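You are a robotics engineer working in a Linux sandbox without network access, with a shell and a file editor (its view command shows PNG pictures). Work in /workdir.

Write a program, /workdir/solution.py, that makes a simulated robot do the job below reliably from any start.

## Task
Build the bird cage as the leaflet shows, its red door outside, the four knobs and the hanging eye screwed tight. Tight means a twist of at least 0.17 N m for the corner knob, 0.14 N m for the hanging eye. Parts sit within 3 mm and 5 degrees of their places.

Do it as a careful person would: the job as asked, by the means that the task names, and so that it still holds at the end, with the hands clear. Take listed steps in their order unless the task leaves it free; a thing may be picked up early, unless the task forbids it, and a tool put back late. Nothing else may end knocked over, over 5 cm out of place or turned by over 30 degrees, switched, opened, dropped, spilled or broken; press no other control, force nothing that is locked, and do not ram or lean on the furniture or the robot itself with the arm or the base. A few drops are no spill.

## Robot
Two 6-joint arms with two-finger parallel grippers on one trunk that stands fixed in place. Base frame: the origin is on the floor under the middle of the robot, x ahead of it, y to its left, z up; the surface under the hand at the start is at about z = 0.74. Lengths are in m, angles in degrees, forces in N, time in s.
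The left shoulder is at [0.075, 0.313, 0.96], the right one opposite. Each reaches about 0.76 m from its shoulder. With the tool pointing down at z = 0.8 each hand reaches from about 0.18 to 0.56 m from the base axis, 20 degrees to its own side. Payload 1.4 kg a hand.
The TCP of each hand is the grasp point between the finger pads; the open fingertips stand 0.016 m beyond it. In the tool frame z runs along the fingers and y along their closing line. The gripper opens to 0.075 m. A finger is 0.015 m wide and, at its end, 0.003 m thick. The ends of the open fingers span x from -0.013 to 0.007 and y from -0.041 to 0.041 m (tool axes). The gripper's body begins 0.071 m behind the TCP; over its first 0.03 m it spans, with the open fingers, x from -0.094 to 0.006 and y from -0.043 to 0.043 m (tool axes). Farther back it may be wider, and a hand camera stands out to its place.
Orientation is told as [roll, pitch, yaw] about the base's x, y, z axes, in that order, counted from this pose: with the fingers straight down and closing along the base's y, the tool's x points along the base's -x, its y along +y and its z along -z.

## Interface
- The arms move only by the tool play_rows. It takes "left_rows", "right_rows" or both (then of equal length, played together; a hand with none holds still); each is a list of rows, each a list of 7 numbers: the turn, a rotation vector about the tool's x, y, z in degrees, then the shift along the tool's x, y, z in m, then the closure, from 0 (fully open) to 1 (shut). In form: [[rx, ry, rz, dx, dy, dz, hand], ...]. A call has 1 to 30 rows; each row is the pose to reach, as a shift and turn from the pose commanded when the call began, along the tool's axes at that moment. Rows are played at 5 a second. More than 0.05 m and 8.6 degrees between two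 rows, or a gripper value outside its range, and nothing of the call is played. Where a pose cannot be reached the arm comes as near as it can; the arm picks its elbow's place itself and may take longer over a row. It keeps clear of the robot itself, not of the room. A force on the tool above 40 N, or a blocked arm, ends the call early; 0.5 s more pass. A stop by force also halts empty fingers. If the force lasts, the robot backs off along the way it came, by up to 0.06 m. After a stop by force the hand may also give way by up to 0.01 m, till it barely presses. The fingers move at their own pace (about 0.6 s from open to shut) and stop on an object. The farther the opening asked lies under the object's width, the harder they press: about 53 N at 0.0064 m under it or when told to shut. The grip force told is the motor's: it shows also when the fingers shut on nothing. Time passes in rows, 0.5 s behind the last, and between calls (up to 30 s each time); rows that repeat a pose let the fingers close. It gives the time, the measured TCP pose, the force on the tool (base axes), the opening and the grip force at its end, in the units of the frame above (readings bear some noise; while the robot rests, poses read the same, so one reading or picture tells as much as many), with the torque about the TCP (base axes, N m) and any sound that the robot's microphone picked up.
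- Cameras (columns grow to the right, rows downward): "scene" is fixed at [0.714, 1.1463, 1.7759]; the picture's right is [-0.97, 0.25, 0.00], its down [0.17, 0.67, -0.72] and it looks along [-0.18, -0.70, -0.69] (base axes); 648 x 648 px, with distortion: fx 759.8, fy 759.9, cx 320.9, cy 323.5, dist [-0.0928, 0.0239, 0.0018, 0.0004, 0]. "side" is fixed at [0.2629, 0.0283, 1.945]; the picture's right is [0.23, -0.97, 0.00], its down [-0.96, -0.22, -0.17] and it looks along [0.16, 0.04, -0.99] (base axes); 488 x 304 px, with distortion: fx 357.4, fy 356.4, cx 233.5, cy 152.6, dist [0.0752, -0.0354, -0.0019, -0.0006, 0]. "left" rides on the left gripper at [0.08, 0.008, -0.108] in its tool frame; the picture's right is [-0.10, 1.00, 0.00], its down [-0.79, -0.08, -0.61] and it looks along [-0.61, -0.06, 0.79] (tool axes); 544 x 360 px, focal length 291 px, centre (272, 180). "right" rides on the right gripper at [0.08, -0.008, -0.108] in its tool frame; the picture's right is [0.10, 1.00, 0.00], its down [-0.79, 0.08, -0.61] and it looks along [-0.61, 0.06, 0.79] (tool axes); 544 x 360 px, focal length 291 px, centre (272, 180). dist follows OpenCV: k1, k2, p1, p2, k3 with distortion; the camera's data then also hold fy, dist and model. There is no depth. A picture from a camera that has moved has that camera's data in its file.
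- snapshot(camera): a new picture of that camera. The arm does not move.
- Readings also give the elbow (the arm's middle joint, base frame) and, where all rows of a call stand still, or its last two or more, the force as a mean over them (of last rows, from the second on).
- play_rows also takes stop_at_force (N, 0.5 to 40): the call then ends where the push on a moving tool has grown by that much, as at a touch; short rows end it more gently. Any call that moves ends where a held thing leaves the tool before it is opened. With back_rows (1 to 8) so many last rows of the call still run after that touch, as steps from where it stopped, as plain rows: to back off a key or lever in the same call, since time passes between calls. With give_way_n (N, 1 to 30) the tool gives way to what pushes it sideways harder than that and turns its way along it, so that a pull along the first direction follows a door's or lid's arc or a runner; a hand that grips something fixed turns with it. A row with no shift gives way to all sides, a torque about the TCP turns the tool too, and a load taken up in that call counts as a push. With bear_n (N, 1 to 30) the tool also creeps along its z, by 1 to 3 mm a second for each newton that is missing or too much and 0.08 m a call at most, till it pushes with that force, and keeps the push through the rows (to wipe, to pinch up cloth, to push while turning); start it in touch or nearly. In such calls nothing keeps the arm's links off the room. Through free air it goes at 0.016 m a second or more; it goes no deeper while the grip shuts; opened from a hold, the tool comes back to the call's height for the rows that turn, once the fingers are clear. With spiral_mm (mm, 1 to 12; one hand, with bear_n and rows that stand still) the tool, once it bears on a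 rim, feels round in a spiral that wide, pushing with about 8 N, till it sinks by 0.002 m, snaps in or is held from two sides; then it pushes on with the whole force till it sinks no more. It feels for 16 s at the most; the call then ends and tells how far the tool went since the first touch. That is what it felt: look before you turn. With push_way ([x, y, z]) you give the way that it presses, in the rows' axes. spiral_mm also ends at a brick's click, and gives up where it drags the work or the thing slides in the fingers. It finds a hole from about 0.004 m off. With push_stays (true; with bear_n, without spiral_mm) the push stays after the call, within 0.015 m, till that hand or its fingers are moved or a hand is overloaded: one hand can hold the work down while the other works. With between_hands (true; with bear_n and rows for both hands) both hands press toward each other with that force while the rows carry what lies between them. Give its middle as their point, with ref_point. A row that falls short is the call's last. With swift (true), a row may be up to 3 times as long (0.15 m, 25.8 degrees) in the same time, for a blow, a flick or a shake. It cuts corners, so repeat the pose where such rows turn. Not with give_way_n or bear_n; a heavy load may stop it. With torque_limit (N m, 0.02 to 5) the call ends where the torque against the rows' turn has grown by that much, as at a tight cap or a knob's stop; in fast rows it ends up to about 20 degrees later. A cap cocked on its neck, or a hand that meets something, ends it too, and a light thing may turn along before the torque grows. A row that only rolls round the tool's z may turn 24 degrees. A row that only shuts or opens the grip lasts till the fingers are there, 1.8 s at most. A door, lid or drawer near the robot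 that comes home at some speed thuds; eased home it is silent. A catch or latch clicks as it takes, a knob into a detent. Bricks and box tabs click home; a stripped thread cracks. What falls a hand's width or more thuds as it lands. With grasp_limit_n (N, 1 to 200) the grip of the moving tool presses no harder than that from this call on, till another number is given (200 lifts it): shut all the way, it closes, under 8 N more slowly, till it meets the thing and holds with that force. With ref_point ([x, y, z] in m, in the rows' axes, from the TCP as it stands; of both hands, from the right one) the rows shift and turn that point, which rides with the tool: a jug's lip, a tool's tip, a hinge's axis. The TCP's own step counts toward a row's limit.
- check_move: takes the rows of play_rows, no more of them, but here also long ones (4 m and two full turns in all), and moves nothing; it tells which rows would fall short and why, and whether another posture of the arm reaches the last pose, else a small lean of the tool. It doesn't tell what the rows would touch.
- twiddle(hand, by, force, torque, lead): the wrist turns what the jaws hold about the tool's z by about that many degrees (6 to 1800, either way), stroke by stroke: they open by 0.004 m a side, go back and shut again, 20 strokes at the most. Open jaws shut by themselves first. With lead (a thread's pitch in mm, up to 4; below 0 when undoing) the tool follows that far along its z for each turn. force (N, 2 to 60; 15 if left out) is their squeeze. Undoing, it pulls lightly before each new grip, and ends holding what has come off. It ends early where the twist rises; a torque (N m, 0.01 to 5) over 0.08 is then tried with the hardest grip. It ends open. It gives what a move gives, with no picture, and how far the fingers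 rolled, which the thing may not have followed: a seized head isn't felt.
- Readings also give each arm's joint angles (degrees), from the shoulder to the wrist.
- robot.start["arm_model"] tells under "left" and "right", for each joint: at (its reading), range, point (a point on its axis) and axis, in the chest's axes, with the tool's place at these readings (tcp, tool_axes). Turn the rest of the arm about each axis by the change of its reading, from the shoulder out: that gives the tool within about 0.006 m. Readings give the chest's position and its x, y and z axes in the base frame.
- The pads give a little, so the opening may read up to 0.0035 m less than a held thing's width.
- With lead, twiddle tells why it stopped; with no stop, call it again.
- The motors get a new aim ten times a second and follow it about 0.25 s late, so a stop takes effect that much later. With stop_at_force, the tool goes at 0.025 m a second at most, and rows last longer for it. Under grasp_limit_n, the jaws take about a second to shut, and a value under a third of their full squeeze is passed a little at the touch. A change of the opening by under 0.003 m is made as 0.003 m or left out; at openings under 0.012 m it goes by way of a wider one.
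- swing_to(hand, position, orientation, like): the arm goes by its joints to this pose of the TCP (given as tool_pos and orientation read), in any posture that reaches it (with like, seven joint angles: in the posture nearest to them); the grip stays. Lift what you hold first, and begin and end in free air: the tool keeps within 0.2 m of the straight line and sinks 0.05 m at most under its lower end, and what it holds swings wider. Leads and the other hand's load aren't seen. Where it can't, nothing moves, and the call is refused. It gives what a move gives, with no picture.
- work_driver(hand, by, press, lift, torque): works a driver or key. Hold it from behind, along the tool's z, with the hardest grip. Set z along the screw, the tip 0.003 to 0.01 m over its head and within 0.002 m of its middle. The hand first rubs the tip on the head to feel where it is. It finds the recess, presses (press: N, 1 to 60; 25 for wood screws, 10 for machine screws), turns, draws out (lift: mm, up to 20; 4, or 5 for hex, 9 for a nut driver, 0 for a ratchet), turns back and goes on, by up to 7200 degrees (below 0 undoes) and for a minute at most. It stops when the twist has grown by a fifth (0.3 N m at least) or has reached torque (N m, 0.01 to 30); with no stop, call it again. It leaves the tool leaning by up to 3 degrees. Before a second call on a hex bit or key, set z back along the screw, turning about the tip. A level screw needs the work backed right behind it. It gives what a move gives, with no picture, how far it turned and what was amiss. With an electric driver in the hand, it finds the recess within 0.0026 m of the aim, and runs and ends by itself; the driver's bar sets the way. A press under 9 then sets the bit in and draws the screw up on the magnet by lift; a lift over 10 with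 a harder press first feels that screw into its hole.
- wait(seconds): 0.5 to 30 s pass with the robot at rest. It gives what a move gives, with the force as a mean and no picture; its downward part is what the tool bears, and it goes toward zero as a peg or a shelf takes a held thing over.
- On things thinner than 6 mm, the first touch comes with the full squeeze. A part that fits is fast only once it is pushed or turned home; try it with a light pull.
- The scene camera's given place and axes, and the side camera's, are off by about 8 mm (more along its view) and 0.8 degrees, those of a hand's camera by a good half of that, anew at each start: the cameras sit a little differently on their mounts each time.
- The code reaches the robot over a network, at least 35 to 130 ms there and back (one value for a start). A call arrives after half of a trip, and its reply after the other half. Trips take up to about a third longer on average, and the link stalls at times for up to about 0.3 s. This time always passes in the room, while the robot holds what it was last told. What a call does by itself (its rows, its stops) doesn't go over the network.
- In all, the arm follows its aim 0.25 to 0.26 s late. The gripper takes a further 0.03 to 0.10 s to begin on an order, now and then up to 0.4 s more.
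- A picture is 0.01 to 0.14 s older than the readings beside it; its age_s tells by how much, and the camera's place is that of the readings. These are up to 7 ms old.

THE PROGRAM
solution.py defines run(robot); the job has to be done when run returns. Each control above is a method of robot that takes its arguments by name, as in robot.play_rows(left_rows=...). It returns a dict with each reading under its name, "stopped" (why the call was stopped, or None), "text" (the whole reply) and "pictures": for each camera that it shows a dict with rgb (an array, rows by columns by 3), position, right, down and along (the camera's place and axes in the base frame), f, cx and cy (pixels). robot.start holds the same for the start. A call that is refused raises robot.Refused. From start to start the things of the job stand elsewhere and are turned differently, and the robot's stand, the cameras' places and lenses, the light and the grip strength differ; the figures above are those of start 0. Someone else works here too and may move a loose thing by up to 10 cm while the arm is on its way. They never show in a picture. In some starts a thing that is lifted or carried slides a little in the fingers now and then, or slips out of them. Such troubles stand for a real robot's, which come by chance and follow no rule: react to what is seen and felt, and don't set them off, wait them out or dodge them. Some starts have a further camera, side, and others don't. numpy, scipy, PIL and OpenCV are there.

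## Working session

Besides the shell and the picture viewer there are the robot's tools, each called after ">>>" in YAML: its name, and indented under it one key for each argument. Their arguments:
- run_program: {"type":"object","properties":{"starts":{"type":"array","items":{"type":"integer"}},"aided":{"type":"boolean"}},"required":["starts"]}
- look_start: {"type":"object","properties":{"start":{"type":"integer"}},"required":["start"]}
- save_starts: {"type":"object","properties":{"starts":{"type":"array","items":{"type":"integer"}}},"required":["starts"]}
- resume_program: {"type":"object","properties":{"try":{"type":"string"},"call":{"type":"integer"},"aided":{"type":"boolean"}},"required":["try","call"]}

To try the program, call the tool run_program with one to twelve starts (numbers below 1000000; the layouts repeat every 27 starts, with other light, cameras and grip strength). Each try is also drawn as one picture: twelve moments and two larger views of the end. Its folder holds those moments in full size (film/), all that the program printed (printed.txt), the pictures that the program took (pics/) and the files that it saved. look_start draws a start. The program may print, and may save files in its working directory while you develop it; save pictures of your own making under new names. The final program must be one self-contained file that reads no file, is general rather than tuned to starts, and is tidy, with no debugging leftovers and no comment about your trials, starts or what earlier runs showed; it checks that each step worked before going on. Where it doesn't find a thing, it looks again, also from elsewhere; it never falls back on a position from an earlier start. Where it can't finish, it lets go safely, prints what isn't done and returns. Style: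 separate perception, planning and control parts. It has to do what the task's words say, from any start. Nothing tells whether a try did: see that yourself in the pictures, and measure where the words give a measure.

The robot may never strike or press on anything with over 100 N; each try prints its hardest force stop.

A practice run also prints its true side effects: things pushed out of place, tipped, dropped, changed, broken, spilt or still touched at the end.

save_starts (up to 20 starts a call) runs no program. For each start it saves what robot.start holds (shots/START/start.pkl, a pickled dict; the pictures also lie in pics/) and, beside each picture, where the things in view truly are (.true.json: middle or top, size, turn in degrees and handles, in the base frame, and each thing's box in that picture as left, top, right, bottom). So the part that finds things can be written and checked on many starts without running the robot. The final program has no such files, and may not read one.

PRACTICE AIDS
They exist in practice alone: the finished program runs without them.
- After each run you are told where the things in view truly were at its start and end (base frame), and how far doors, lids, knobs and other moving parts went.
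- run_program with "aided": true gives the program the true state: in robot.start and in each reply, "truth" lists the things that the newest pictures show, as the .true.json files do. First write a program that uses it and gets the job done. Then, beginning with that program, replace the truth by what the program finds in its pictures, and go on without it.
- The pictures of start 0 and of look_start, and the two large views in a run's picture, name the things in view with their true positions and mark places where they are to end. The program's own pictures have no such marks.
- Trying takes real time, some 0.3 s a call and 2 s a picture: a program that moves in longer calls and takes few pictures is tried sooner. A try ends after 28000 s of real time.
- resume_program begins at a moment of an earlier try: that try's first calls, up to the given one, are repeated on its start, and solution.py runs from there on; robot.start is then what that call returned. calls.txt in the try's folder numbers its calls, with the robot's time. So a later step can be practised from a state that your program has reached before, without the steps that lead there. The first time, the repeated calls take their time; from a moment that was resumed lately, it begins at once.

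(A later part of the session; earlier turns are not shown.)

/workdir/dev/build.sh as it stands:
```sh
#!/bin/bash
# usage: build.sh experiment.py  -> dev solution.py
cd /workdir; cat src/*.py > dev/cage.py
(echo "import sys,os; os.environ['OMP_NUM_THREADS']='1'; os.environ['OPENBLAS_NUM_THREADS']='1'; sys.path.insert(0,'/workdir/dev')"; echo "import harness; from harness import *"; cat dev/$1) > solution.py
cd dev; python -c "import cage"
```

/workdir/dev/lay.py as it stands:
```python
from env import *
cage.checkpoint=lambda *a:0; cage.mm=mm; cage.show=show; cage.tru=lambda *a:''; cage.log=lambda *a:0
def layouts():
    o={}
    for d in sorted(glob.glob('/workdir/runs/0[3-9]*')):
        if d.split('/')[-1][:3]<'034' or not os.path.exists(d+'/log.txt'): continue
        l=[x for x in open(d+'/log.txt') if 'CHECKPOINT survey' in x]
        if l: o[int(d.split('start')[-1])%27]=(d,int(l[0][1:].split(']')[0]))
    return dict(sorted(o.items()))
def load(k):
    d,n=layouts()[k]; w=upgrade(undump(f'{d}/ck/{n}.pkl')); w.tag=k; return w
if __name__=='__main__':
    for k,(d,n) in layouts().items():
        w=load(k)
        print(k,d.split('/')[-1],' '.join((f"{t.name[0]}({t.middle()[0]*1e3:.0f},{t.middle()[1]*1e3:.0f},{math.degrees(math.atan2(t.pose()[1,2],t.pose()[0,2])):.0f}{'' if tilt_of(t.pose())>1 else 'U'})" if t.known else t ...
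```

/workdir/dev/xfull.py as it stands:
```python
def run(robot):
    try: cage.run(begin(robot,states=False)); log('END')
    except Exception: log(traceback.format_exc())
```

```bash
cd /workdir; cat src/j_job.py
```

```text
# ---------------------------------------------------------------------------- control: finding and handling the parts

def home(arm):
    return arm.inverse(pose((0.29, 0.06 + 0.33 * arm.side, 1.11), tool_axes(45 * DEG, -15 * DEG * arm.side)))


class Worker:
    """Looks at, picks up, passes on and sets down the parts."""

    def __init__(self, robot):
        self.world = World()
        self.rig, self.planner, self.finder = Rig(robot, self.world), Planner(self.world), Finder(self.world)
        self.things, self.tools = self.world.things, self.world.tools
        self.fixed, self.engaged = [name for name in robot.start["pictures"] if name not in HANDS], set()

    def jostle(self, size=0.4):
        """Allows for the cage's having been pushed by about so many millimetres."""
        self.things["base"].loosen(spread((size, size, 0), (0, 0, 0.6 * size)))

    def look(self, camera, only=None):
        """Takes a picture and fits to it what is known; where little fits even with the arm at rest, arm and cage are put in doubt."""
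        for at_rest in (False, True):
            picture, saved = self.rig.snapshot(camera), self.world.belief.save()
            if camera in HANDS and self.tools[camera].doubt() > 1.0 * DEG:
                self.finder.align(picture)
            picture.supports = self.world.observe(picture, only)
            standing = [thing for thing in picture.supports if thing.line()[-1].parent is self.world.room]
            if camera not in HANDS or len(standing) < 3 or np.median([picture.supports[thing] for thing in standing]) > 0.25:
                break
            log("   poor", at_rest, len(standing), round(np.mean([picture.supports[thing] for thing in standing]), 2))
            if at_rest:
                self.world.retry(picture, standing, lambda: (self.tools[camera].strain(0.8 * DEG, 0.6 * DEG), self.jostle(6)))
            else:
                self.world.belief.restore(saved)
                self.rig.rest()
        if max(picture.supports.values(), default=0) > PLAIN:
            for thing in standing:
                thing.misses = thing.misses + 1 if picture.supports[thing] < SUPPORTED / 2.5 else 0
        return picture

    def go(self, hand, goal):
        """Moves an arm to joint angles by a free path, sending the other arm home if it is in the way."""
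        if np.isnan(goal).any():
            raise Trouble(f"the {hand} arm cannot reach")
        idle = other(hand)
        self.make_room(hand, self.tools[hand].arm.forward(goal[None]))
        corners = self.planner.path(hand, goal)
        if corners is None and idle not in self.engaged and not self.at_home(idle):
            away = self.planner.path(idle, home(self.tools[idle].arm))
            if away is not None:
                self.rig.travel(idle, away)
        corners = self.planner.path(hand, goal) if corners is None else corners
        if corners is None:
            raise Trouble(f"the {hand} arm finds no free path")
        self.rig.travel(hand, corners)

    def at_home(self, hand):
        return travel(self.tools[hand].joints(), home(self.tools[hand].arm)) < 0.02

    def go_home(self, hand):
        if not self.at_home(hand):
            self.go(hand, home(self.tools[hand].arm))

    def make_room(self, hand, poses):
        """Sends the other arm home if it is free and near where this one has to go."""
        tool, idle = self.tools[hand], self.tools[other(hand)]
        centres, radii = idle.arm.body(idle.joints(), idle.opening)
        q, near = tool.arm.inverse(np.array(poses)), Space([], centres[0], radii)
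        if idle.hand not in self.engaged and near.clearance(tool.arm, q, tool.opening, self.planner.load(hand), own=False).min() < 0.05:
            self.go_home(idle.hand)

    def try_view(self, hand, q):
        """Moves an arm to joint angles if it has a free way there, and tells whether it had."""
        corners = self.planner.path(hand, q)
        with contextlib.suppress(Barred):
            if corners is not None:
                self.rig.travel(hand, corners)
                return True
        return False

    def peer(self, hand, points, wanted):
        """Takes the picture by a hand that shows most of what is wanted of some points, if there is one that shows enough."""
        space, options = self.planner.space(arm=other(hand)), []
        for target in self.world.rng.choice(points, 8, p=wanted / wanted.sum()):
            steep = [view for view in zip(*self.planner.views(hand, target, (0.2, 0.38), space, 500)) if view[1][2, 2] < -0.55]
            options += [(wanted @ self.world.plainness(self.world.imagine(hand, *view), points), view[0]) for view in steep[:24:3]]
        options.sort(key=lambda option: -option[0])
        return self.look(hand) if any(gain > 2.5 and self.try_view(hand, q) for gain, q in options[:4]) else None

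    def calibrate(self, hand):
        """Has a hand look at the large parts until it is known how its arm is off."""
        large = [thing for thing in self.world.known() if thing.kind.pinches and thing.kind.radius > 0.06]
        points = np.vstack([np.zeros((0, 3))] + [apply(thing.pose(), thing.kind.points[::50]) for thing in large])
        points = points[(points[:, 1] * self.tools[hand].arm.side > -0.2) & (points[:, 2] < TABLE_Z + 0.06)]
        for _ in range(3):
            if len(points) and self.tools[hand].doubt() > 0.8 * DEG:
                self.peer(hand, points, np.ones(len(points)))

    def tour(self, near=np.zeros(3), within=9.0):
        """Has the free hands take pictures of the table, or of a part of it, until they have shown its spots about twice."""
        spots = itertools.product(np.arange(-0.33, 0.2, 0.045), np.arange(-0.58, 0.6, 0.045), [0.018])
        points, pictures = apply(self.things["table"].pose(), list(spots)), []
        wanted = 1e-6 + (np.linalg.norm(points[:, :2] - near[:2], axis=1) < within) * np.where(points[:, 0] < 0.7, 1.0, 0.3)
        for hand in [hand for hand in HANDS if not self.world.held(hand)]:
            self.calibrate(hand)
            own, before = points[:, 1] * self.tools[hand].arm.side > -0.15, len(pictures)
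            while len(pictures) < before + 7 and (picture := self.peer(hand, points[own], wanted[own])):
                pictures.append(picture)
                wanted *= 1 - 0.75 * self.world.plainness(picture, points)
            self.go_home(hand)
        return pictures

    def survey(self, start):
        """Finds the furniture and the parts, and learns on them how the arms and the cameras are off."""
        for hand in HANDS:
            self.world.sight_fingers(hand, start["pictures"][hand])
            self.rig.anchor(hand)
        for hand in HANDS:
            self.go_home(hand)
        pictures = [self.rig.snapshot(name) for name in self.fixed]
        rack, table = self.things["rack"], self.things["table"]
        if self.finder.find([rack], pictures, 2.0, looks=FULL_RACK):
            raise Trouble("the rack is not to be seen")
        for name, local in SLOTS.items():
            self.things[name].reset(rack, local, spread((0.5, 0.5, 0.1), (0.3, 0.3, 0.5 if "perch" not in name else 5)))
            self.things[name].known = True
        table.reset(rack, TABLE_FROM_RACK, spread((1.5, 1.5, 0.1), (0.02, 0.02, 0.1)))
        table.known = True
        for picture in pictures:
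            self.world.observe(picture)
        big = [self.things[name] for name in ("leaflet", "base", "roof", "tray")]
        for _ in range(2):
            lost = [thing for thing in big if not thing.known]
            self.finder.find([thing for thing in lost if thing.kind.pinches], pictures, 3.0)
            self.finder.find([thing for thing in lost if not thing.kind.pinches], pictures, 3.0,
                             near=apply(table.pose(), (0.2, 0, 0)), askew=25 * DEG)
            for picture in pictures[:len(self.fixed)]:
                self.world.observe(picture, lost)
            self.planner.surveyed = all(thing.known for thing in big)
            pictures += self.tour() if len(pictures) == len(self.fixed) else []
        for kinds in (("cup", "door"), ("knob",), ("eye",)):
            self.finder.find([thing for kind in kinds for thing in self.world.all(kind)], pictures, 2.0)
        for thing in self.things.values():
            if not thing.known:
                self.seek(thing)
        self.planner.surveyed = True

    def confirm(self, hand, thing):
        """Looks at a thing, which someone may have moved, and gives it up as lost if it is nowhere near."""
        if thing.parent is not self.world.room:
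            self.look(hand)
            return
        thing.loosen(spread((2.5, 2.5, 0), (0, 0, 1.5)), thing.kind.middle)
        picture, near, family, looks = self.look(hand), thing.middle(), self.world.family(thing), self.world.assembly(thing)
        shelved = apply(thing.pose(), thing.kind.points)[:, 2].min() > TABLE_Z + 0.04
        if picture.supports.get(thing, 1) < PLAIN:
            self.world.retry(picture, family, lambda: thing.loosen(spread((8, 8, 1), (2, 2, 12)), thing.kind.middle))
        if picture.supports.get(thing, 1) < PLAIN and not shelved:
            self.world.retry(picture, family, lambda: self.finder.find([thing], [picture], 2.0, near=near, within=0.11, looks=looks))
        if picture.supports.get(thing, 1) < (0.8 if shelved else 1.3) * SUPPORTED:
            self.world.lose(thing)
            raise Trouble(f"the {thing.name} is not where it was")

    def seek(self, thing):
        """Searches for a thing that has been moved or has fallen, round its last place and then all over the table."""
        near, looks = thing.middle(), self.world.assembly(thing)
        self.world.lose(thing)
        for within, by_hand in [(0.15, False)] * (thing.name == "base") + [(0.15, True), (9.0, True), (9.0, True)]:
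            pictures = (self.tour(near, within) if by_hand else []) + [self.look(name) for name in self.fixed]
            if not self.finder.find([thing], pictures, 2 + 15 * thing.kind.radius, near=near, within=within, looks=looks):
                break
        else:
            raise Trouble(f"the {thing.name} is not to be seen")
        log("found", thing.name, thing.middle() * 1000, near * 1000, round(tilt_of(thing.pose()) / DEG))

    def regrip(self, thing):
        """Notes that a thing has turned in the fingers: into another pinch at the same place that fits their opening, or anyhow."""
        tool, old, T = thing.parent, thing.grasp, inv(thing.local)
        anyhow = pinch(old.centre / MM, T[:3, 1], tool.opening / MM, force=old.force, flat=None)
        grasps = [Grasp(T, hold, tool.opening + 0.02, 0.0) for hold in [*thing.kind.pinches, anyhow] if np.allclose(hold[0], old.centre)]
        self.world.grip(thing, Hold(tool.hand, next(grasp for grasp in grasps if grasp.fills(tool.opening))))

    def withdraw(self, hand):
        """Takes a hand out of a tight place: up with what it holds, else by the freest way."""
        tool, thing = self.tools[hand], self.world.held(hand)
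        if thing and not thing.grasp.fills(tool.opening) and self.rig.shut(hand, thing.grasp.force) > 0.002:
            self.regrip(thing)
        if thing and thing.grasp.fills(tool.opening):
            return self.rig.glide(hand, shifted(tool.pose(), self.planner.site(thing, thing.pose(), 0.0).lift * EZ))
        if thing:
            self.world.lose(thing)
        self.engaged.discard(hand)
        self.rig.open(hand, max(tool.opening, self.rig.asked[hand]))
        space, T = self.planner.space(arm=other(hand)), tool.pose()
        if space.clearance(tool.arm, tool.joints(), tool.opening)[0] < MARGIN:
            ends = [T] + [shifted(backed(T, back), up * EZ) for back, up in ((0.04, 0), (0.03, 0.03), (0, 0.04))]
            gaps = [np.nan_to_num(space.clearance(tool.arm, tool.arm.inverse(line(T, end, 8)), tool.opening), nan=-1.0) for end in ends]
            self.rig.glide(hand, ends[np.argmax([row.mean() + 3 * row.min() for row in gaps])])

    def recover(self):
        """Takes both hands out of where they are, the empty ones first and home."""
        for hand in sorted(HANDS, key=lambda hand: bool(self.world.held(hand))):
            with contextlib.suppress(*FAULTS):
                self.withdraw(hand)
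                if hand not in self.engaged:
                    self.go_home(hand)
        if self.things["base"].known:
            self.jostle(4)
            self.track_cage(self.look("scene", self.world.family(self.things["base"])))

    def track_cage(self, picture):
        for axis in (EX, EY):
            self.world.slide(picture, self.things["base"], axis, -0.035, 0.035)

    def catch_up(self, needed):
        """Seeks the things that pictures have failed to show or that are lost and needed, and frees the hands of any other."""
        for thing in self.things.values():
            if thing.known and thing.misses > 1 and thing.parent is self.world.room and thing.kind.pinches:
                with contextlib.suppress(*FAULTS):
                    self.seek(thing)
        for thing in (self.things["base"], needed):
            if not thing.known:
                self.seek(thing)
        for hand in HANDS:
            if self.world.held(hand) not in (None, needed):
                self.put_aside(self.world.held(hand))

    def persist(self, step, thing, *args, tries=10):
        """Carries out a step with a thing, starting it afresh after each trouble, and from a new place if the thing's way is no good."""
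        troubles = collections.Counter()
        for tries_left in reversed(range(tries)):
            try:
                self.catch_up(thing)
                step(thing, *args)
                checkpoint(self, thing.name)
                return
            except FAULTS as trouble:
                log("TROUBLE", trouble, "" if isinstance(trouble, Trouble) else __import__("traceback").format_exc())
                self.recover()
                if not tries_left:
                    raise
                troubles[str(trouble)] += 1
                stale = troubles[str(trouble)] % 2 == 0 and thing.kind.radius < 0.045 and isinstance(thing.parent, Tool)
                if (isinstance(trouble, NoWay) or stale) and step != self.put_aside and thing.name != "base":
                    with contextlib.suppress(*FAULTS):
                        self.dislodge(thing)

    def approach(self, thing, hand, place, opening):
        """Takes the open fingers by sight to a tool pose, which is a function of what is seen of a thing."""
        tool, trim, planned = self.tools[hand], np.zeros(6), place()
        self.make_room(hand, [planned, shifted(planned, 0.1 * EZ)])
        self.rig.open(hand, opening)
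        self.go(hand, tool.arm.inverse(backed(planned, STANDOFF)))
        for back in (0.024, 0):
            self.confirm(hand, thing)
            q = tool.arm.inverse(line(tool.pose(), place(), 4)[1:])
            if astray(place(), planned, 0.016, 20 * DEG) or not self.planner.space([thing]).clearance(tool.arm, q, opening).min() > -0.002:
                raise Trouble(f"the {thing.name} is not as it was thought to be")
            self.rig.glide(hand, backed(place(), back), trim=trim)
            trim += 0.7 * self.rig.miss(hand, backed(place(), back))
        if np.linalg.norm(gap(tool.pose(), place())[:3]) > 0.007:
            raise Trouble(f"the {hand} hand does not get to the {thing.name}")
        self.engaged.add(hand)
        return trim

    def pick(self, thing, hold, lift=0.0):
        """Goes to a thing, shuts a hand on it and lifts it."""
        hand, grasp = hold
        trim = self.approach(thing, hand, lambda: thing.pose() @ grasp.tool, grasp.opening)
        at = mm(gap(inv(grasp.tool) @ inv(thing.pose()) @ self.tools[hand].pose(), np.eye(4)))  # dev
        opening = self.rig.shut(hand, grasp.force)
        log("at", at, round((opening - grasp.width) * 1000, 1))
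        if grasp.flat is None and opening > grasp.width / 2:
            opening = grasp.width = self.rig.shut(hand, grasp.force)
        if not grasp.fills(opening):
            self.rig.open(hand, grasp.opening)
            if not isinstance(thing.parent, Tool):
                self.world.lose(thing)
            raise Trouble(f"the {hand} hand missed the {thing.name}")
        self.world.grip(thing, hold)
        if lift:
            self.rig.glide(hand, shifted(self.tools[hand].pose(), lift * EZ), trim=trim)

    def regard(self, camera, thing):
        """Looks at a held thing, and seeks it more widely if it does not show where it is thought to be."""
        picture, tip = self.look(camera), 0.7 if thing.grasp.flat else 3
        for size in (3, 9):
            if picture.supports.get(thing, 1) < 0.8 * PLAIN:
                self.world.retry(picture, [thing], lambda: (thing.parent.strain(0.7 * DEG), thing.loosen(
                    spread((size, 0.5, size), (tip, 1.5 * size, tip)), thing.grasp.centre)), 1.27 * PLAIN)
        log("   ", camera, round(picture.supports.get(thing, -1), 2), tru(self, thing))
        return picture

    def check_hold(self, thing):
        """Looks how a thing now sits in the fingers."""
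        hand = thing.parent.hand
        if not thing.grasp.fills(self.tools[hand].opening):
            raise Trouble(f"the {thing.name} slipped out")
        before = thing.local  # dev
        thing.loosen(spread((0.7, 0.1, 0.7), (0.3, 1.5, 0.3) if thing.grasp.flat else 1.5), thing.grasp.centre)
        picture = self.regard(hand, thing)
        if thing.kind is KINDS["post"]:
            self.world.slide(picture, thing, EZ, -0.035, 0.003)
        log("hold", mm(gap(thing.local, before)))

    def let_go(self, hand, opening):
        self.rig.open(hand, opening)
        self.engaged.discard(hand)
        self.tools[hand].strain(0.2 * DEG)
        self.rig.glide(hand, backed(self.tools[hand].pose(), STANDOFF), 0.02)

    def carry(self, thing, site):
        """Takes a held thing over a site by a free path, and checks that the way down is free as it then sits in the fingers."""
        tool, top = thing.parent, shifted(site.pose, site.lift * EZ + site.aside)
        self.go(tool.hand, tool.arm.inverse(top @ inv(thing.local)))
        self.check_hold(thing)
        q = tool.arm.inverse(line(shifted(site.pose, site.lift * EZ), site.pose, 5) @ inv(thing.local))
        if not self.planner.space([thing]).clearance(tool.arm, q, tool.opening).min() > -0.003:
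            raise Trouble(f"the {thing.name} has turned in the fingers")

    def set_down(self, thing, site):
        """Lowers a held thing onto the table or the rack and leaves it there."""
        hand, rough = thing.parent.hand, 1 if site.kind == "table" else 15
        self.rig.glide(hand, shifted(site.pose, -0.0015 * EZ) @ inv(thing.local))
        thing.attach(self.world.room)
        if site.rest is None:
            thing.loosen(spread((1.5, 1.5, 3), 3), thing.grasp.centre)
            self.world.expect(thing, self.world.room, site.pose, spread((50, 50, 0.1 * rough), (0.07 * rough, 0.07 * rough, 30)))
        else:
            thing.reset(self.world.room, site.rest, spread((3, 3, 0.1), (0.1, 0.1, 8)))
        self.let_go(hand, thing.grasp.opening)
        self.confirm(hand, thing)

    def bring(self, thing, goals, liking=0.0, **terms):
        """Brings a thing to one of the goal sites, or over it if it is a seat, changing the hold as needed; gives that site."""
        for hold, site in self.planner.route(thing, goals, liking, **terms):
            if not isinstance(thing.parent, Tool):
                self.pick(thing, hold, self.planner.site(thing, thing.pose()).lift)
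                self.check_hold(thing)
            elif thing.parent.hand != hold.hand:
                giver, opening = thing.parent.hand, thing.grasp.opening
                self.pick(thing, hold)
                self.let_go(giver, opening)
                self.go_home(giver)
            if astray(inv(thing.local), hold.grasp.tool, 0.012, 15 * DEG):
                raise Trouble(f"the {thing.name} does not sit in the fingers as planned")
            self.carry(thing, site)
            if site.kind in ("table", "rack"):
                self.set_down(thing, site)
        return site

    def spare_sites(self, thing, rests):
        """Free sites near a thing where the cage leaves it in reach."""
        sites = self.planner.resting_sites(thing, rests if thing.parent is not self.things["rack"] else [])
        sites.sort(key=lambda site: np.linalg.norm(site.pose[:2, 3] - thing.middle()[:2]) + 0.8 * abs(site.pose[0, 3] - 0.38))
        return list(itertools.islice((site for site in sites[:120] if self.planner.in_reach(thing, site.pose)), 30)) * 4

    def put_aside(self, thing):
        """Sets a thing down nearby: on its foot if it has one, else as it lies, and a small one at the worst as it is held."""
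        kind, planner, held = thing.kind, self.planner, isinstance(thing.parent, Tool)
        lying = [rest @ twin for rest in kind.rests for twin in kind.twins] if held else [kind.resting(thing.pose()[:3, :3])]
        for rests, rough, most in ((kind.stands, None, 18), (lying, planner.rough_grasps, math.inf), (kind.stands, None, math.inf)):
            with contextlib.suppress(NoWay):
                if sites := self.spare_sites(thing, rests):
                    goals = sites if rough else [planner.leaning(thing, site) for site in sites]
                    return self.bring(thing, goals, np.array([2 * tilt_of(site.pose) for site in sites]), makeshifts=rough, most=most)
        if held and kind.radius < 0.06 and (sites := self.spare_sites(thing, lying) * 8):
            leans, heights = self.world.rng.uniform(0, (60 * DEG, 0.015), (len(sites), 2)).T
            return self.bring(thing, [planner.tipped(thing, *terms) for terms in zip(sites, leans, heights)], 2 * leans + 200 * heights)
        raise NoWay(f"there is no way to set the {thing.name} aside")

    def rake(self, thing):
        """Slides a small thing that no hand can take, with the shut fingers, to where it may be taken."""
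        (hand, grasp), shift, end = self.planner.shove(thing)
        start = thing.pose()  # dev
        self.approach(thing, hand, lambda: thing.pose() @ grasp.tool, 0.0)
        way = [shifted(thing.pose() @ grasp.tool, step) for step in (0 * EZ, shift, 0.9 * shift + 0.03 * EZ)]
        self.rig.move(hand, np.vstack([self.rig.line(hand, a, b, 0.006) for a, b in zip(way, way[1:])]))
        thing.local = end
        self.let_go(hand, FULL_OPENING / 2)
        self.confirm(hand, thing)
        log("raked", mm(gap(end, start)), mm(gap(thing.pose(), start)))

    def scoop(self, thing):
        """Lifts a flat thing by a raised edge."""
        self.bring(thing, [Site(shifted(thing.pose(), 0.06 * EZ - 0.03 * EX), 0.0, "air")], makeshifts=self.planner.scoops)

    def dislodge(self, thing):
        """Gets a thing that has no way to its place to lie elsewhere, or at least into a hand."""
        steps = [self.put_aside]
        if thing.parent is self.world.room and thing.kind.radius < 0.06:
            steps = [self.scoop] * (thing.name == "door") + [self.put_aside, self.rake]
        for step in steps:
            with contextlib.suppress(NoWay):
                return self.persist(step, thing, tries=1)
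```

```bash
cd /workdir/dev; ./build.sh xfull.py; cat fake.py | head -80; grep -n "def show" -A8 harness.py; for r in ../runs/04[3-6]_*; do echo $r $(grep -h "route short" $r/log.txt | sed 's/^ *[0-9.]* *//' | cut -c1-90 | tr '\n' '|'); done | cut -c1-260 | tail -48
```

```text
"""plans the whole job offline from survey checkpoints: fake.py run ..."""
from lay import *
OUT=[]
cage.checkpoint=lambda *a:0; cage.mm=mm; cage.show=show; cage.tru=lambda *a:''
def lg(*a):
    if a[0]=='carriage': OUT.append(f'c{a[1]:.1f}')
    if a[0]=='shove': OUT.append('SHOVE '+' '.join(map(str,a[1:])))
    if a[0]=='scoops': OUT.append(f'scoops {a[1]}')
    if a[0]=='site': OUT.append(f'{a[1]}')
    if a[0]=='route' and (a[3].count('>')!=1 or a[2]>7) and a[3]!='NONE': OUT.append(f'{a[1]} {a[2]} {a[3]}')
cage.log=lg
class Fake(Builder):
    def rake(s,thing):
        h,shift,end=s.planner.shove(thing); thing.local=end
    def bring(s,thing,goals,liking=0.0,**k):
        if k.get('makeshifts'): OUT.append('(rough)')
        try: legs=s.planner.route(thing,goals,liking,**k)
        except NoWay:
            s.__class__=Builder; dump((s,thing,goals,liking),f'/tmp/nr_{s.tag}_{thing.name.replace(" ","")}.pkl'); s.__class__=Fake
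            raise
        def put(hand,q): t=s.tools[hand]; t.read(t.readings_at(q),.004)
        if k.get('makeshifts')==s.planner.scoops and not isinstance(thing.parent,Tool):
            h=legs[0][0]; arm=s.tools[h.hand].arm; T=thing.pose()@h.grasp.tool; put(h.hand,arm.inverse(T)); s.world.grip(thing,h); put(h.hand,arm.inverse(shifted(T,.03*EZ)))
            OUT.append(f'SCOOP {T[:3,3]*1e3} c{h.grasp.cost:.1f} at {h.grasp.centre*1e3} '+mm(gap(inv(thing.local),h.grasp.tool)))
            if astray(inv(thing.local),h.grasp.tool,.012,15*DEG): raise Trouble('squared')
            return
        if isinstance(thing.parent,Tool): h=thing.parent.hand; put(h,home(s.tools[h].arm)); OUT.append(show(legs)+f' lean {np.linalg.norm(gap(legs[0][1].pose,legs[0][1].rest)[3:])/DEG if legs[0][1].rest is not None else 0:.0f}')
        site=legs[-1][1]; thing.reset(s.world.room,site.pose if site.rest is None else site.rest,ON_TABLE); return site
    def insert(s,thing,target,seat,way): thing.reset(target,pose(way.thread*EZ)@seat,ON_TABLE)
    def place_base(s,base,spot):
        holds,way=s.planner.carriage(base,[spot@t for t in base.kind.twins]); base.reset(s.world.room,spot,ON_TABLE)
        OUT.append('B'+' '.join(f"{h.hand[0]}{(h.grasp.centre*100).round().astype(int)}p{math.degrees(math.acos(-h.grasp.tool[2,2])):.0f}" for h in holds)+f' up{(way[1][2,3]-way[0][2,3])*1e3:.0f}')
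    def catch_up(s,t):
        if not t.known: raise Trouble('unknown '+t.name)
    def recover(s): pass
    def go_home(s,h): pass
    def seek(s,t): raise Trouble('unknown '+t.name)
    def persist(s,step,thing,*a,tries=5):
        try: Builder.persist(s,step,thing,*a,tries=tries)
        except Trouble as t:
            if tries<4: raise
            OUT.append('FAIL '+thing.name); thing.known=False
    def tighten(s,thing,seat):
        h,a,sw=s.planner.strokes(thing,s.things['base'].pose()@seat); s.sw.append(f"{h.hand[0]}{sw/DEG:.0f}"); thing.local=seat
if __name__=='__main__':
  import re
  for k in sys.argv[1:]:
    w=load(int(k)); w.__class__=Fake; w.sw=[]; OUT.clear(); t0=time.time(); w.planner.reserved=[]; w.planner.surveyed=True
    try: w.lay_out(); w.assemble()
    except Trouble as t: OUT.append('STOP '+str(t))
    print(k,f'{time.time()-t0:.0f}s',' '.join(w.sw),'|',re.sub(r'\[-?\d+,-?\d+,-?\d+\]','',';'.join(OUT).replace('>seat','').replace("'",'').replace('knob ','k').replace('>table','>T')),flush=True)
78:def show(legs):
79-    if not legs: return 'NONE'
80-    o=[]
81-    for h,s in legs:
82-        T=s.pose@h.grasp.tool; o.append(f"{h.hand[0]}{(h.grasp.centre*1e3).round().astype(int).tolist()}p{math.degrees(math.acos(-T[2,2])):.0f}>{s.kind}".replace(' ',''))
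83-    return ' '.join(o)
84-
85-def lag(hand,aims,reading,headings,tool,held):
86-    with open('lag.pkl','ab') as f: pickle.dump(dict(n=BOT.n,hand=hand,aims=aims,reading=reading,heading=headings[-1],weight=tool.arm.weight(tool.joints()),held=held and held.name,com=held and apply(held.local,held.kind.middle),q=tool.joints()),f)
../runs/043_start112
../runs/043_start115
../runs/043_start122
../runs/043_start123
../runs/043_start132
../runs/043_start133
../runs/043_start149
../runs/043_start150
../runs/043_start159
../runs/043_start177
../runs/043_start186
../runs/043_start204
../runs/044_start112 [431] route short 1 -2.1 l[0,0,144]p30>seat|[463] route short 2 3.1 l[0,0,144]p45>seat|
../runs/044_start113 [437] route short 1 -1.8 l[34,0,144]p45>seat|[468] route short 2 8.3 l[0,0,144]p54>air r[34,0,144]p60>seat|
../runs/044_start115 [475] route short 1 -2.5 l[0,0,144]p30>seat|[506] route short 2 1.5 l[0,0,144]p45>seat|
../runs/044_start117 [522] route short 1 -2.0 l[0,0,144]p30>seat|[555] route short 2 8.1 l[-58,0,77]p79>air r[17,0,144]p45>seat|
../runs/044_start118 [458] route short 1 -1.8 l[17,0,144]p45>seat|[488] route short 2 9.9 l[-58,0,77]p48>air r[17,0,144]p60>seat|
../runs/044_start121
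../runs/044_start122 [447] route short 1 -2.2 l[0,0,144]p45>seat|[478] route short 2 2.5 l[-17,0,144]p45>seat|
../runs/044_start123 [518] route short 1 -2.6 l[0,0,144]p45>seat|[550] route short 2 1.5 l[0,0,144]p45>seat|
../runs/044_start124
../runs/044_start132 [486] route short 1 -2.3 l[0,0,144]p45>seat|[529] route short 2 4.6 l[-51,0,144]p60>seat|
../runs/044_start133 [449] route short 1 -2.6 l[0,0,144]p45>seat|[481] route short 2 1.7 l[0,0,144]p45>seat|
../runs/044_start150 [453] route short 1 -2.6 l[0,0,144]p45>seat|[482] route short 2 1.4 l[0,0,144]p45>seat|
../runs/045_start216 [449] route short 1 -2.6 l[0,0,144]p45>seat|[480] route short 2 1.6 l[0,0,144]p45>seat|
../runs/045_start217 [477] route short 1 -2.7 l[0,0,144]p30>seat|[507] route short 2 0.9 l[0,0,144]p45>seat|
../runs/045_start218 [471] route short 1 -2.4 l[0,0,144]p30>seat|[502] route short 2 7.8 l[-58,0,77]p68>air r[17,0,144]p60>seat|
../runs/045_start219 [451] route short 1 -2.0 l[0,0,144]p30>seat|[482] route short 2 7.9 l[58,0,77]p57>air r[-17,0,144]p45>seat|
../runs/045_start222 [475] route short 1 -2.5 l[0,0,144]p45>seat|[505] route short 2 2.9 l[34,0,144]p60>seat|
../runs/045_start224 [410] route short 1 -2.7 l[0,0,144]p45>seat|[441] route short 2 1.8 l[-34,0,144]p60>seat|
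../runs/045_start225 [550] route short 1 -2.1 l[0,0,144]p30>seat|[573] route short 1 -0.3 l[0,0,144]p30>seat|[585] route short 1 -0.3 l[0,0,144]p30>seat|[605] route short 2 4.5 l[51,0,144]p45>seat|
../runs/045_start227 [487] route short 1 -1.8 l[-17,0,144]p45>seat|[521] route short 2 13.3 l[0,0,104]p60>air r[58,0,77]p67>air l[17,0,144]p60>seat|
../runs/045_start228 [488] route short 1 -2.5 l[0,0,144]p30>seat|[519] route short 2 1.3 l[0,0,144]p45>seat|
../runs/045_start229 [592] route short 1 -1.1 l[-34,0,144]p45>seat|[623] route short 2 10.5 l[0,0,104]p88>air r[51,0,144]p60>seat|[650] route short 2 1.4 r[51,0,144]p61>seat|[654] route short 2 1.4 r[51,0,144]p61>seat|[658] route short 2 1.4 r[51,0,144]p61>sea
../runs/045_start230 [452] route short 1 -2.2 l[-17,0,144]p45>seat|[486] route short 2 2.3 l[-17,0,144]p45>seat|
../runs/045_start232 [576] route short 1 -1.6 l[17,0,144]p45>seat|[608] route short 2 13.5 l[0,0,104]p70>air r[58,0,77]p99>air l[-17,0,144]p60>seat|
../runs/046_start243 [459] route short 1 -2.6 l[0,0,144]p45>seat|[492] route short 2 1.5 l[0,0,144]p45>seat|
../runs/046_start252
../runs/046_start254 [549] route short 1 -1.7 l[-17,0,144]p45>seat|[581] route short 2 8.6 l[-59,0,110]p100>air r[0,0,144]p45>seat|
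../runs/046_start256 [558] route short 1 -1.0 l[-34,0,144]p45>seat|[593] route short 2 8.9 l[-59,0,110]p80>air r[0,0,144]p60>seat|[604] route short 2 10.0 l[-59,0,50]p72>air r[0,0,144]p45>seat|[614] route short 2 10.6 l[59,0,50]p66>air r[-34,0,144]p45>seat|[62
../runs/046_start260 [459] route short 1 -2.2 l[0,0,144]p30>seat|[492] route short 2 9.4 l[-58,0,77]p49>air r[17,0,144]p60>seat|
../runs/046_start261 [474] route short 1 -1.8 l[0,0,144]p30>seat|[507] route short 2 8.3 l[-58,0,77]p47>air r[17,0,144]p45>seat|
../runs/046_start262 [493] route short 1 -1.4 l[0,0,144]p30>seat|[528] route short 2 8.5 l[-59,0,110]p113>air r[0,0,144]p45>seat|
../runs/046_start263 [497] route short 1 -2.2 l[0,0,144]p45>seat|[530] route short 2 2.9 l[-17,0,144]p45>seat|
../runs/046_start264 [460] route short 1 -1.9 l[0,0,144]p30>seat|[492] route short 2 8.3 l[-58,0,77]p64>air r[17,0,144]p45>seat|
../runs/046_start265 [488] route short 1 -1.6 l[17,0,144]p45>seat|[520] route short 2 8.4 l[-59,0,110]p84>air r[0,0,144]p45>seat|
../runs/046_start266 [494] route short 1 -0.9 l[0,0,144]p30>seat|[532] route short 2 8.5 l[-59,0,110]p82>air r[0,0,144]p45>seat|
../runs/046_start269 [459] route short 1 -2.3 l[0,0,144]p45>seat|[492] route short 2 4.5 l[-51,0,144]p60>seat|
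```

```bash
cd /workdir/dev; sed 's/re.sub(r.\\\[-?\\d+,-?\\d+,-?\\d+\\\].,..,/(lambda x:x)(/' fake.py > fake2.py; diff fake.py fake2.py | cut -c1-200; (timeout 400 python fake2.py 13 > ../tmp/f13.txt 2>&1 &) ; timeout 400 python fake2.py 23 > ../tmp/f23.txt 2>&1; sleep 20; cat ../tmp/f13.txt ../tmp/f23.txt
```

```text
51c51
<     print(k,f'{time.time()-t0:.0f}s',' '.join(w.sw),'|',re.sub(r'\[-?\d+,-?\d+,-?\d+\]','',';'.join(OUT).replace('>seat','').replace("'",'').replace('knob ','k').replace('>table','>T')),flush=True)
---
>     print(k,f'{time.time()-t0:.0f}s',' '.join(w.sw),'|',(lambda x:x)(';'.join(OUT).replace('>seat','').replace("'",'').replace('knob ','k').replace('>table','>T')),flush=True)
23 74s l110 r140 r130 l140 l90 | [0.41 0.01];(rough);k1 7.7 l[-8,0,0]p54>T;(rough);k2 8.0 l[-5,-6,8]p54>T;c3.6;Bl[-10   7  15]p45 r[10 -7 15]p75 up35;cup 2 5.8 r[0,0,21]p45>T r[0,0,21]p0;short 2 13.0 l[0,0,104]p82>air r[58,0,77]p80>air l[0,0,144]p45;doorway 7.8 l[0,0,104]p106>air r[0,0,144]p60;door 6.0 l[0,0,56]p88>air r[0,-14,59]p15;(rough);k4 7.3 l[-4,3,8]p32>T
```

```bash
cd /workdir; cat src/k_fit.py src/l_job.py
```

```text
# ---------------------------------------------------------------------------- control: putting in and screwing on

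class Fitter(Worker):
    """Puts the parts into their seats, and screws them tight."""

    def mind_cage(self, picture):
        """Has the fixed camera look for the cage if a hand's picture that should show it does not."""
        self.track_cage(picture)
        base, supports = self.things["base"], picture.supports
        seen = [supports[one] for one in self.world.family(base) if one in supports and one.kind.radius > 0.06]
        if seen and max(seen) < 1.3 * SUPPORTED and np.mean(seen) < SUPPORTED:
            self.confirm("scene", base)
            raise Trouble("the cage does not show where it was thought to be")

    def watch(self, thing, target, poses):
        """Sends the free hand to where its camera best shows a held thing and what it goes into."""
        hand, idle = thing.parent.hand, other(thing.parent.hand)
        space = self.planner.space(arm=hand, poses=self.tools[hand].arm.inverse(np.array(poses)))
        for distances in ((0.12, 0.26 + thing.kind.radius), (0.25, 0.45)):
            q, cameras = self.planner.views(idle, thing.pose()[:3, 3], distances, space, 6000, 200)
            if len(q) > 5:
                break
        chosen = self.world.rng.permutation(len(q))[:30]
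        doubts = [self.world.foresee(idle, q[i], cameras[i], thing, self.world.family(target)) for i in chosen]
        log("views", len(q), np.sort(doubts)[:5] * 1000)
        for i in chosen[np.argsort(doubts)[:4]]:
            if self.try_view(idle, q[i]):
                break

    def locate(self, thing, target, poses):
        """Looks from side to side until it is known well enough where a held part is over its target."""
        hand = thing.parent.hand
        for _ in range(3):
            self.watch(thing, target, poses)
            self.mind_cage(self.regard(other(hand), thing))
            self.regard(hand, thing)
            log("  doubt", round(self.world.doubt(thing, target) * 1000, 2))
            if self.world.doubt(thing, target) < 0.0007:
                break

    def insert(self, thing, target, seat, way):
        """Lowers a held part into a seat on a target, probing round the seat if it does not go in at once, and leaves it there."""
        tool, hand, mouth = thing.parent, thing.parent.hand, way.mouth
        trim, probe, planned = 0.8 * self.rig.sag(hand), np.zeros(3), target.pose() @ seat @ inv(thing.local)

        def goal(height, share=0.0):
            if astray(target.pose() @ seat @ inv(thing.local), planned, 0.014, (7 if thing.kind.radius > 0.05 else 15) * DEG):
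                raise Trouble(f"the {thing.name} or its seat has moved")
            return target.pose() @ pose(height * EZ + share * way.aside + probe) @ seat @ inv(thing.local)

        def offset():
            return gap(inv(target.pose()) @ thing.pose(), seat)

        def height():
            tool.strain(0.3 * DEG)
            self.jostle()
            thing.loosen(spread((0.5, 0.1, 0.5), 1), thing.grasp.centre)
            for camera in (other(hand), hand):
                self.regard(camera, thing)
            log("  seen", mm(offset()))
            return offset()[2]

        def entered():
            """Whether the part shows below the mouth of its guide, and then follows the hand farther down it."""
            if height() > max(mouth - 0.003, (mouth + way.thread) / 2):
                return False
            for z in (z for z in (mouth - 0.014, mouth - 0.03) if z > way.thread):
                self.rig.glide(hand, goal(z), 0.006, trim)
                log("stage", round(z * 1000), mm(offset()))
                if offset()[2] > z + 0.007:
                    return False
            return True

        self.make_room(hand, [goal(way.thread), goal(mouth)])
        poses = [goal(z) for z in np.linspace(way.thread, mouth + way.headroom, 5)]
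        self.watch(thing, target, poses)
        self.mind_cage(self.regard(other(hand), thing))
        log("top", mm(offset()), trim / DEG)
        for attempt in range(9):
            above = mouth + 0.04 * thing.kind.radius + (0.0045 if attempt else 0.008)
            probe[:] = rot_z(2.4 * attempt) @ EX * 0.0007 * math.sqrt(max(attempt - 1, 0))
            self.rig.swoop(hand, goal(mouth + HEADROOM, 0.6), goal(above, 0.3), goal(above, 0.3), trim)
            trim += self.rig.miss(hand, goal(above, 0.3), 0.005) / (1.3 + attempt / 2)
            log("hover", mm(offset()))
            if attempt % 3 == 0:
                self.locate(thing, target, poses)
            else:
                self.regard(other(hand), thing)
            log("  seen", mm(offset()))
            self.rig.swoop(hand, goal(mouth + HEADROOM, 0.3), goal(mouth + 0.005), goal(mouth - 0.006), trim)
            log("down", mm(offset()))
            if entered():
                break
            tool.strain(0.3 * DEG)
        else:
            raise Trouble(f"the {thing.name} does not go in")
        for beyond in (0.002, 0.008):
            self.rig.glide(hand, goal(way.thread - beyond), 0.008, trim)
            log("bottom", mm(offset()), self.rig.reply[f"{hand}_contact_force"])
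            if height() < way.thread + min(0.0045, (mouth - way.thread) / 2):
                break
        thing.attach(target)
        self.let_go(hand, thing.grasp.opening)
        self.judge(thing, pose(way.thread * EZ) @ seat)
        log("  left", mm(offset()), tru(self, thing))

    def judge(self, thing, seat):
        """Learns from both hands' pictures whether a part that has been let go has sunk to its seat or has stuck where it was."""
        self.jostle()
        pictures = [self.look(hand, [one for one in self.world.known() if one is not thing]) for hand in HANDS]
        saved, outcomes = self.world.belief.save(), []
        for local in [seat] + [thing.local] * int(gap(thing.local, seat)[2] > 0.002):
            self.world.belief.restore(saved)
            thing.reset(thing.parent, local, spread((0.7, 0.7, 0.8 if thing.kind.swings else 0.4), (0.6, 0.6, 1.5)))
            supports = [support for picture in pictures for support in self.world.observe(picture, [thing]).values()]
            level = self.world.profile(pictures, thing, EZ, np.zeros(1))[0]
            outcomes.append((sum(supports) + level, max(supports, default=1), self.world.belief.save()))
        log("  judge", [np.round(one[:2], 2) for one in outcomes])
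        _, support, estimate = max(outcomes, key=lambda outcome: outcome[0])
        self.world.belief.restore(estimate)
        if support < 0.7 * SUPPORTED:
            self.world.lose(thing)
            raise Trouble(f"the {thing.name} is not in its seat")

    def seated(self, thing, target, seats, way):
        """Whether a part that no hand holds is down in one of the seats."""
        local = inv(target.pose()) @ thing.pose()
        return not isinstance(thing.parent, Tool) and any(
            np.linalg.norm(local[:2, 3] - seat[:2, 3]) < 0.004 and local[2, 3] - seat[2, 3] < way.thread + 0.0035
            and tilt_of(local) < (12 if way.thread else 4) * DEG for seat in seats)

    def fit(self, thing, target, seats, way, liking=None):
        """Takes a part to one of the given seats on a target and puts it in."""
        if not self.seated(thing, target, seats, way):
            turns_ = [pose(R=rot_z(k * 15 * DEG)) for k in range(24)] if way.thread else thing.kind.twins[::len(thing.kind.twins) // 8 or 1]
            choices = [seat @ turn for seat in seats for turn in turns_]
            goals = [self.planner.site(thing, target.pose() @ pose(way.thread * EZ) @ seat, way.mouth - way.thread + way.headroom,
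                                       target.pose()[:3, :3] @ way.aside) for seat in choices]
            site = self.bring(thing, goals, np.repeat(liking, len(turns_)) if liking else 0.0)
            checkpoint(self, "over")
            self.insert(thing, target, next(seat for seat, goal in zip(choices, goals) if goal is site), way)
            if not self.seated(thing, target, seats, way):
                raise Trouble(f"the {thing.name} is not down in its seat")
        thing.attach(target)

    def tighten(self, thing, seat):
        """Screws a part that sits on its thread down to its seat, until it twice running takes more than the twist asked."""
        firm, ring = 0, thing.kind is KINDS["eye"]
        for bout in range(9 if ring else 1):
            firm = self.screw(thing, seat, firm, ring and bout > 0 and thing.local[2, 3] - seat[2, 3] < 0.003)
            if firm == 2:
                break
        self.jostle()
        thing.loosen(spread((0.3, 0.3, 1.5), 1))
        for hand in HANDS:
            self.look(hand)
        log("  screwed", firm, mm(gap(thing.local, seat)))
        if firm < 2 or thing.local[2, 3] - seat[2, 3] > 0.0035:
            raise Trouble(f"the {thing.name} does not come tight on its seat")

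    def screw(self, thing, seat, firm, by_faces):
        """Turns a part stroke by stroke with one hand, and counts on how many strokes in a row have met the twist asked.

        A ring that runs free is taken by its faces and across its rim in turn; only its faces take a real twist."""
        base, kind, ring = self.things["base"], thing.name.split()[0], thing.kind is KINDS["eye"]
        (hand, grasp), start, swing = self.planner.strokes(thing, base.pose() @ seat, yaw_of(thing.local) if by_faces else None)
        log("strokes", hand, round(tilt_of(grasp.tool @ pose(R=TOOL_DOWN)) / DEG), start / DEG, swing / DEG)
        tool, trim, idle = self.tools[hand], np.zeros(6), [0.07]

        def place(angle):
            local = pose((*(thing.local[:2, 3] + seat[:2, 3]) / 2, max(thing.local[2, 3], seat[2, 3])), rot_z(angle))
            return base.pose() @ local @ grasp.tool

        def arc(a, b, step):
            return [place(angle) for angle in a + (b - a) * ramped(int(abs(b - a) / step) + 3)]

        def grip_angle():
            """The angle nearest to the stroke's start at which the pads meet the part squarely."""
            if by_faces:
                return start - wrap(start - yaw_of(thing.local), math.pi)
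            return start - (start - yaw_of(thing.local) + 12 * DEG) % (math.pi / 2) + 12 * DEG if ring else start

        def reached():
            return start - swing / 2 + wrap(yaw_of(inv(base.pose()) @ tool.pose() @ inv(grasp.tool)) - start + swing / 2)

        self.go_home(other(hand))
        self.approach(thing, hand, lambda: place(grip_angle()), grasp.opening)
        for stroke in range(int(8 * 2 * math.pi / swing)):
            first, force, twist = grip_angle(), SCREW_GRIPS[kind], TWISTS[kind]
            end, pace = min(start - swing, first - 10 * DEG), (3 if firm or by_faces else 7) * DEG
            stopped = self.rig.stroke(hand, 0, force, arc(first, end, pace), trim, torque_limit=twist) or ""
            torque, across = self.rig.reply[f"{hand}_wrist_torque"][2], ring and (tool.opening > 0.024 or "left the tool" in stopped)
            met = "torque" in stopped or torque > np.median(idle) + 1.3 * twist or bool(across and stopped)
            if stopped and not met or not (across or grasp.fills(tool.opening) or ring and tool.opening > grasp.width):
                self.let_go(hand, grasp.opening)
                raise Trouble(f"the {hand} hand has lost the {thing.name}")
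            firm, idle = firm + 1 if met and not across else 0, idle + [torque] * (not met)
            log(" stroke", stroke, round(tool.opening * 1000, 1), round((first - reached()) / DEG), round(torque, 2), firm,
                mm(gap(tool.pose(), place(reached()))), self.rig.reply[f"{hand}_contact_force"])
            if firm == 1:
                self.rig.stroke(hand, 0, force, arc(reached(), max(reached() - 15 * DEG, end - 5 * DEG), 3 * DEG), trim)
                log("   extra", self.rig.reply[f"{hand}_wrist_torque"][2])
            sunk = PITCH * (first - reached()) / (2 * math.pi)
            thing.local = pose(thing.local[:3, 3] - sunk * EZ, rot_z(reached() + across * math.pi / 2))
            thing.loosen(spread((0.1, 0.1, 0.3), (0.3, 0.3, 15 if met else 5)))
            if firm == 2 or by_faces or ring and met:
                break
            if self.rig.stroke(hand, grasp.opening, 200, arc(reached(), grip_angle(), 8 * DEG), trim):
                raise Trouble(f"the {hand} hand has met something at the {thing.name}")
            trim += 0.3 * self.rig.miss(hand, place(grip_angle()))
            if ring or stroke % 3 == 0:
                self.jostle()
                self.look(hand)
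                log("     ", mm(gap(thing.local, seat)))
        self.let_go(hand, grasp.opening)
        self.look(hand)
        return firm


# ---------------------------------------------------------------------------- the job

RANK = {"knob": 1, "short": -3, "cup": 1, "perch": 1}


class Builder(Fitter):
    """Builds the cage in the order of the leaflet."""

    def __init__(self, robot):
        super().__init__(robot)
        self.done = []

    def loose_parts(self):
        parts = [thing for thing in self.world.known() if thing.parent is self.world.room and thing.kind.pinches and thing.name != "base"]
        return sorted(parts, key=lambda thing: thing.kind.radius)

    def in_the_way(self, spot):
        space = Space([(CAGE, spot)])
        return [thing for thing in self.loose_parts()
                if space.gaps(carried(thing.kind, thing.pose())[None, :, :3], thing.kind.balls[:, 3])[0] < 0.012]

    def choose_spot(self):
        """A place for the cage that both arms reach, with little in the way."""
        x = max(0.40, self.things["table"].pose()[0, 3] - 0.27)
        most = min(self.things["rack"].pose()[1, 3] - 0.265, 0.03)
        return min((flat_pose(x, y, CAGE_YAW) for y in np.linspace(min(most, -0.01), most, 5)),
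                   key=lambda T: sum(0.5 + 10 * thing.kind.radius for thing in self.in_the_way(T)) + 20 * abs(T[1, 3]))

    def gather(self):
        """Fetches, as far as it can be done now, the parts that the cage would shut in."""
        for thing in self.loose_parts():
            if abs(thing.middle()[1]) < 0.25 and not self.planner.in_reach(thing, thing.pose()):
                with contextlib.suppress(*FAULTS):
                    self.persist(self.put_aside, thing, tries=3)

    def clear_spot(self, spot):
        """Takes away what lies where the cage is to stand; the tray goes into the base if there is no other room for it."""
        for thing in self.in_the_way(spot):
            with contextlib.suppress(*FAULTS):
                self.persist(self.put_aside, thing, tries=2)
        for thing in self.in_the_way(spot):
            self.persist(self.build_in if thing.name == "tray" else self.put_aside, thing)

    def place_base(self, base, spot):
        """Carries the base to its spot, with a hand on each of two rods."""
        holds, way = self.planner.carriage(base, [spot @ twin for twin in base.kind.twins])
        for hand, grasp in holds:
            self.approach(base, hand, lambda: base.pose() @ grasp.tool, grasp.opening)
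        if not all([grasp.fills(self.rig.shut(hand, grasp.force)) for hand, grasp in holds]):
            raise Trouble("a hand missed the base")
        try:
            for start, end in zip((base.pose(), *way[1:-1]), way[1:-1]):
                self.rig.bear(holds, start, end, 0.014)
        finally:
            hand, grasp = holds[0]
            over = self.tools[hand].pose() @ inv(grasp.tool) if self.rig.reply["stopped"] else way[-2]
            base.reset(self.world.room, flat_pose(*over[:2, 3], yaw_of(over)), spread((5, 5, 0.1), (0.05, 0.05, 3)))
            self.rig.bear(holds, over, shifted(base.pose(), -0.002 * EZ), 0.008)
            for hand, grasp in holds:
                self.rig.open(hand, grasp.opening)
        for hand, grasp in holds:
            self.let_go(hand, grasp.opening)
        for hand in HANDS:
            self.confirm(hand, base)
        base.local = base.kind.nearest_twin(base.local, spot)
        miss = gap(base.pose(), spot)
        log("base", mm(miss), tru(self, base))
        if np.linalg.norm(miss[:2]) > 0.02 or abs(miss[5]) > 8 * DEG:
            raise Trouble("the base has not come to its place")

    def empty_seats(self, thing):
        """The seats for a part's kind that no other part has taken, the farthest from the left arm first."""
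        base, kind = self.things["base"], thing.name.split()[0]
        taken = [one.local[:2, 3] for one in self.world.all(kind) if one.parent is base and one is not thing]
        seats = [seat for seat in SEATS[kind] if all(np.linalg.norm(seat[:2, 3] - place) > 0.02 for place in taken)]
        return sorted(seats, key=lambda seat: -np.linalg.norm((base.pose() @ seat)[:2, 3] - (0.06, 0.3)))

    def build_in(self, thing):
        """Fits a part to an empty seat of its kind."""
        kind, seats = thing.name.split()[0], self.empty_seats(thing)
        self.fit(thing, self.things["doorway" if kind == "door" else "base"], seats, WAYS[kind],
                 [RANK.get(kind, 3) * rank for rank in range(len(seats))])

    def screw_on(self, thing):
        self.build_in(thing)
        seat = min(self.empty_seats(thing), key=lambda seat: np.linalg.norm(seat[:3, 3] - thing.local[:3, 3]))
        self.tighten(thing, seat)

    def park(self, doorway):
        """Lays the doorway on the short panels' empty holders, where it no longer hides the long panel."""
        self.bring(doorway, [Site(self.things["rack"].pose() @ local, 0.03, "rack") for local in SHELF])

    def steps(self):
        """The steps after the base, in their order."""
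        every, knobs = self.world.all, sorted(self.world.all("knob"), key=lambda knob: -abs(knob.middle()[1]))
        return ([(self.build_in, thing) for kind in ("tray", "cup", "perch", "post", "short") for thing in every(kind)]
                + [(self.park, self.things["doorway"])]
                + [(self.build_in, self.things[name]) for name in ("long", "doorway", "door", "roof")]
                + [(self.screw_on, thing) for thing in knobs + every("eye")])

    def lay_out(self):
        """Makes room for the cage, and puts its base there; takes it back if something has come to lie under it."""
        base, spot = self.things["base"], self.choose_spot()
        self.planner.reserved, origin = [(CAGE, spot)], base.pose()
        log("site", spot[:2, 3], [t.name for t in self.in_the_way(spot)])
        self.gather()
        for _ in range(3):
            self.clear_spot(spot)
            self.persist(self.place_base, base, spot)
            if tilt_of(base.pose()) < 2 * DEG:
                return self.gather()
            self.persist(self.place_base, base, origin)
            self.tour()
            self.catch_up(base)
        raise Trouble("the base does not stand level")

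    def assemble(self):
        for step, thing in self.steps():
            if (step, thing) not in self.done:
                self.persist(step, thing)
                self.done.append((step, thing))

    def undone(self):
        return [thing.name for step, thing in self.steps() if step != self.park and (step, thing) not in self.done]

    def stand_back(self):
        """Sets down what the hands still hold, and takes them clear of the work."""
        for hand in HANDS:
            thing = self.world.held(hand)
            with contextlib.suppress(*FAULTS):
                if thing:
                    self.persist(self.put_aside, thing, tries=2)
        for hand in HANDS * 2:
            try:
                self.go_home(hand)
            except FAULTS:
                with contextlib.suppress(*FAULTS):
                    self.withdraw(hand)


def run(robot):
    builder = Builder(robot)
    try:
        builder.survey(robot.start)
        checkpoint(builder, "survey")
        builder.lay_out()
        builder.assemble()
        print("The cage is built; its knobs and its eye are tight.")
    except FAULTS as trouble:
        print(f"Stopped because {trouble}. Not in place or not tight: {', '.join(builder.undone())}.")
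    builder.stand_back()
```

```bash
cd /workdir/dev; sleep 30; cat ../tmp/f13.txt; pkill -f fake2.py; rm -f fake2.py; ./build.sh xfull.py; cat ../solution.py
```

```text
13 104s r130 r140 l90 l140 l90 | [0.41 0.  ];(rough);(rough);(rough);(rough);k4 7.8 l[10,-3,8]p55>T;(rough);(rough);(rough);c1.3;Bl[10 -7 15]p60 r[-10   7  15]p45 up35;(rough);k3 10.6 l[2,1,-3]p51>T;(rough);door 10.7 l[-2,-3,51]p37>T;short 2 13.2 l[-59,0,110]p102>air r[0,0,144]p45;doorway 7.7 l[0,0,104]p56>air r[0,0,144]p45;door 7.9 l[0,0,33]p97>air r[0,-14,59]p30;k3 16.5 l[0,0,9]p82>air r[0,0,9]p30
import sys,os; os.environ['OMP_NUM_THREADS']='1'; os.environ['OPENBLAS_NUM_THREADS']='1'; sys.path.insert(0,'/workdir/dev')
import harness; from harness import *
def run(robot):
    try: cage.run(begin(robot,states=False)); log('END')
    except Exception: log(traceback.format_exc())
```

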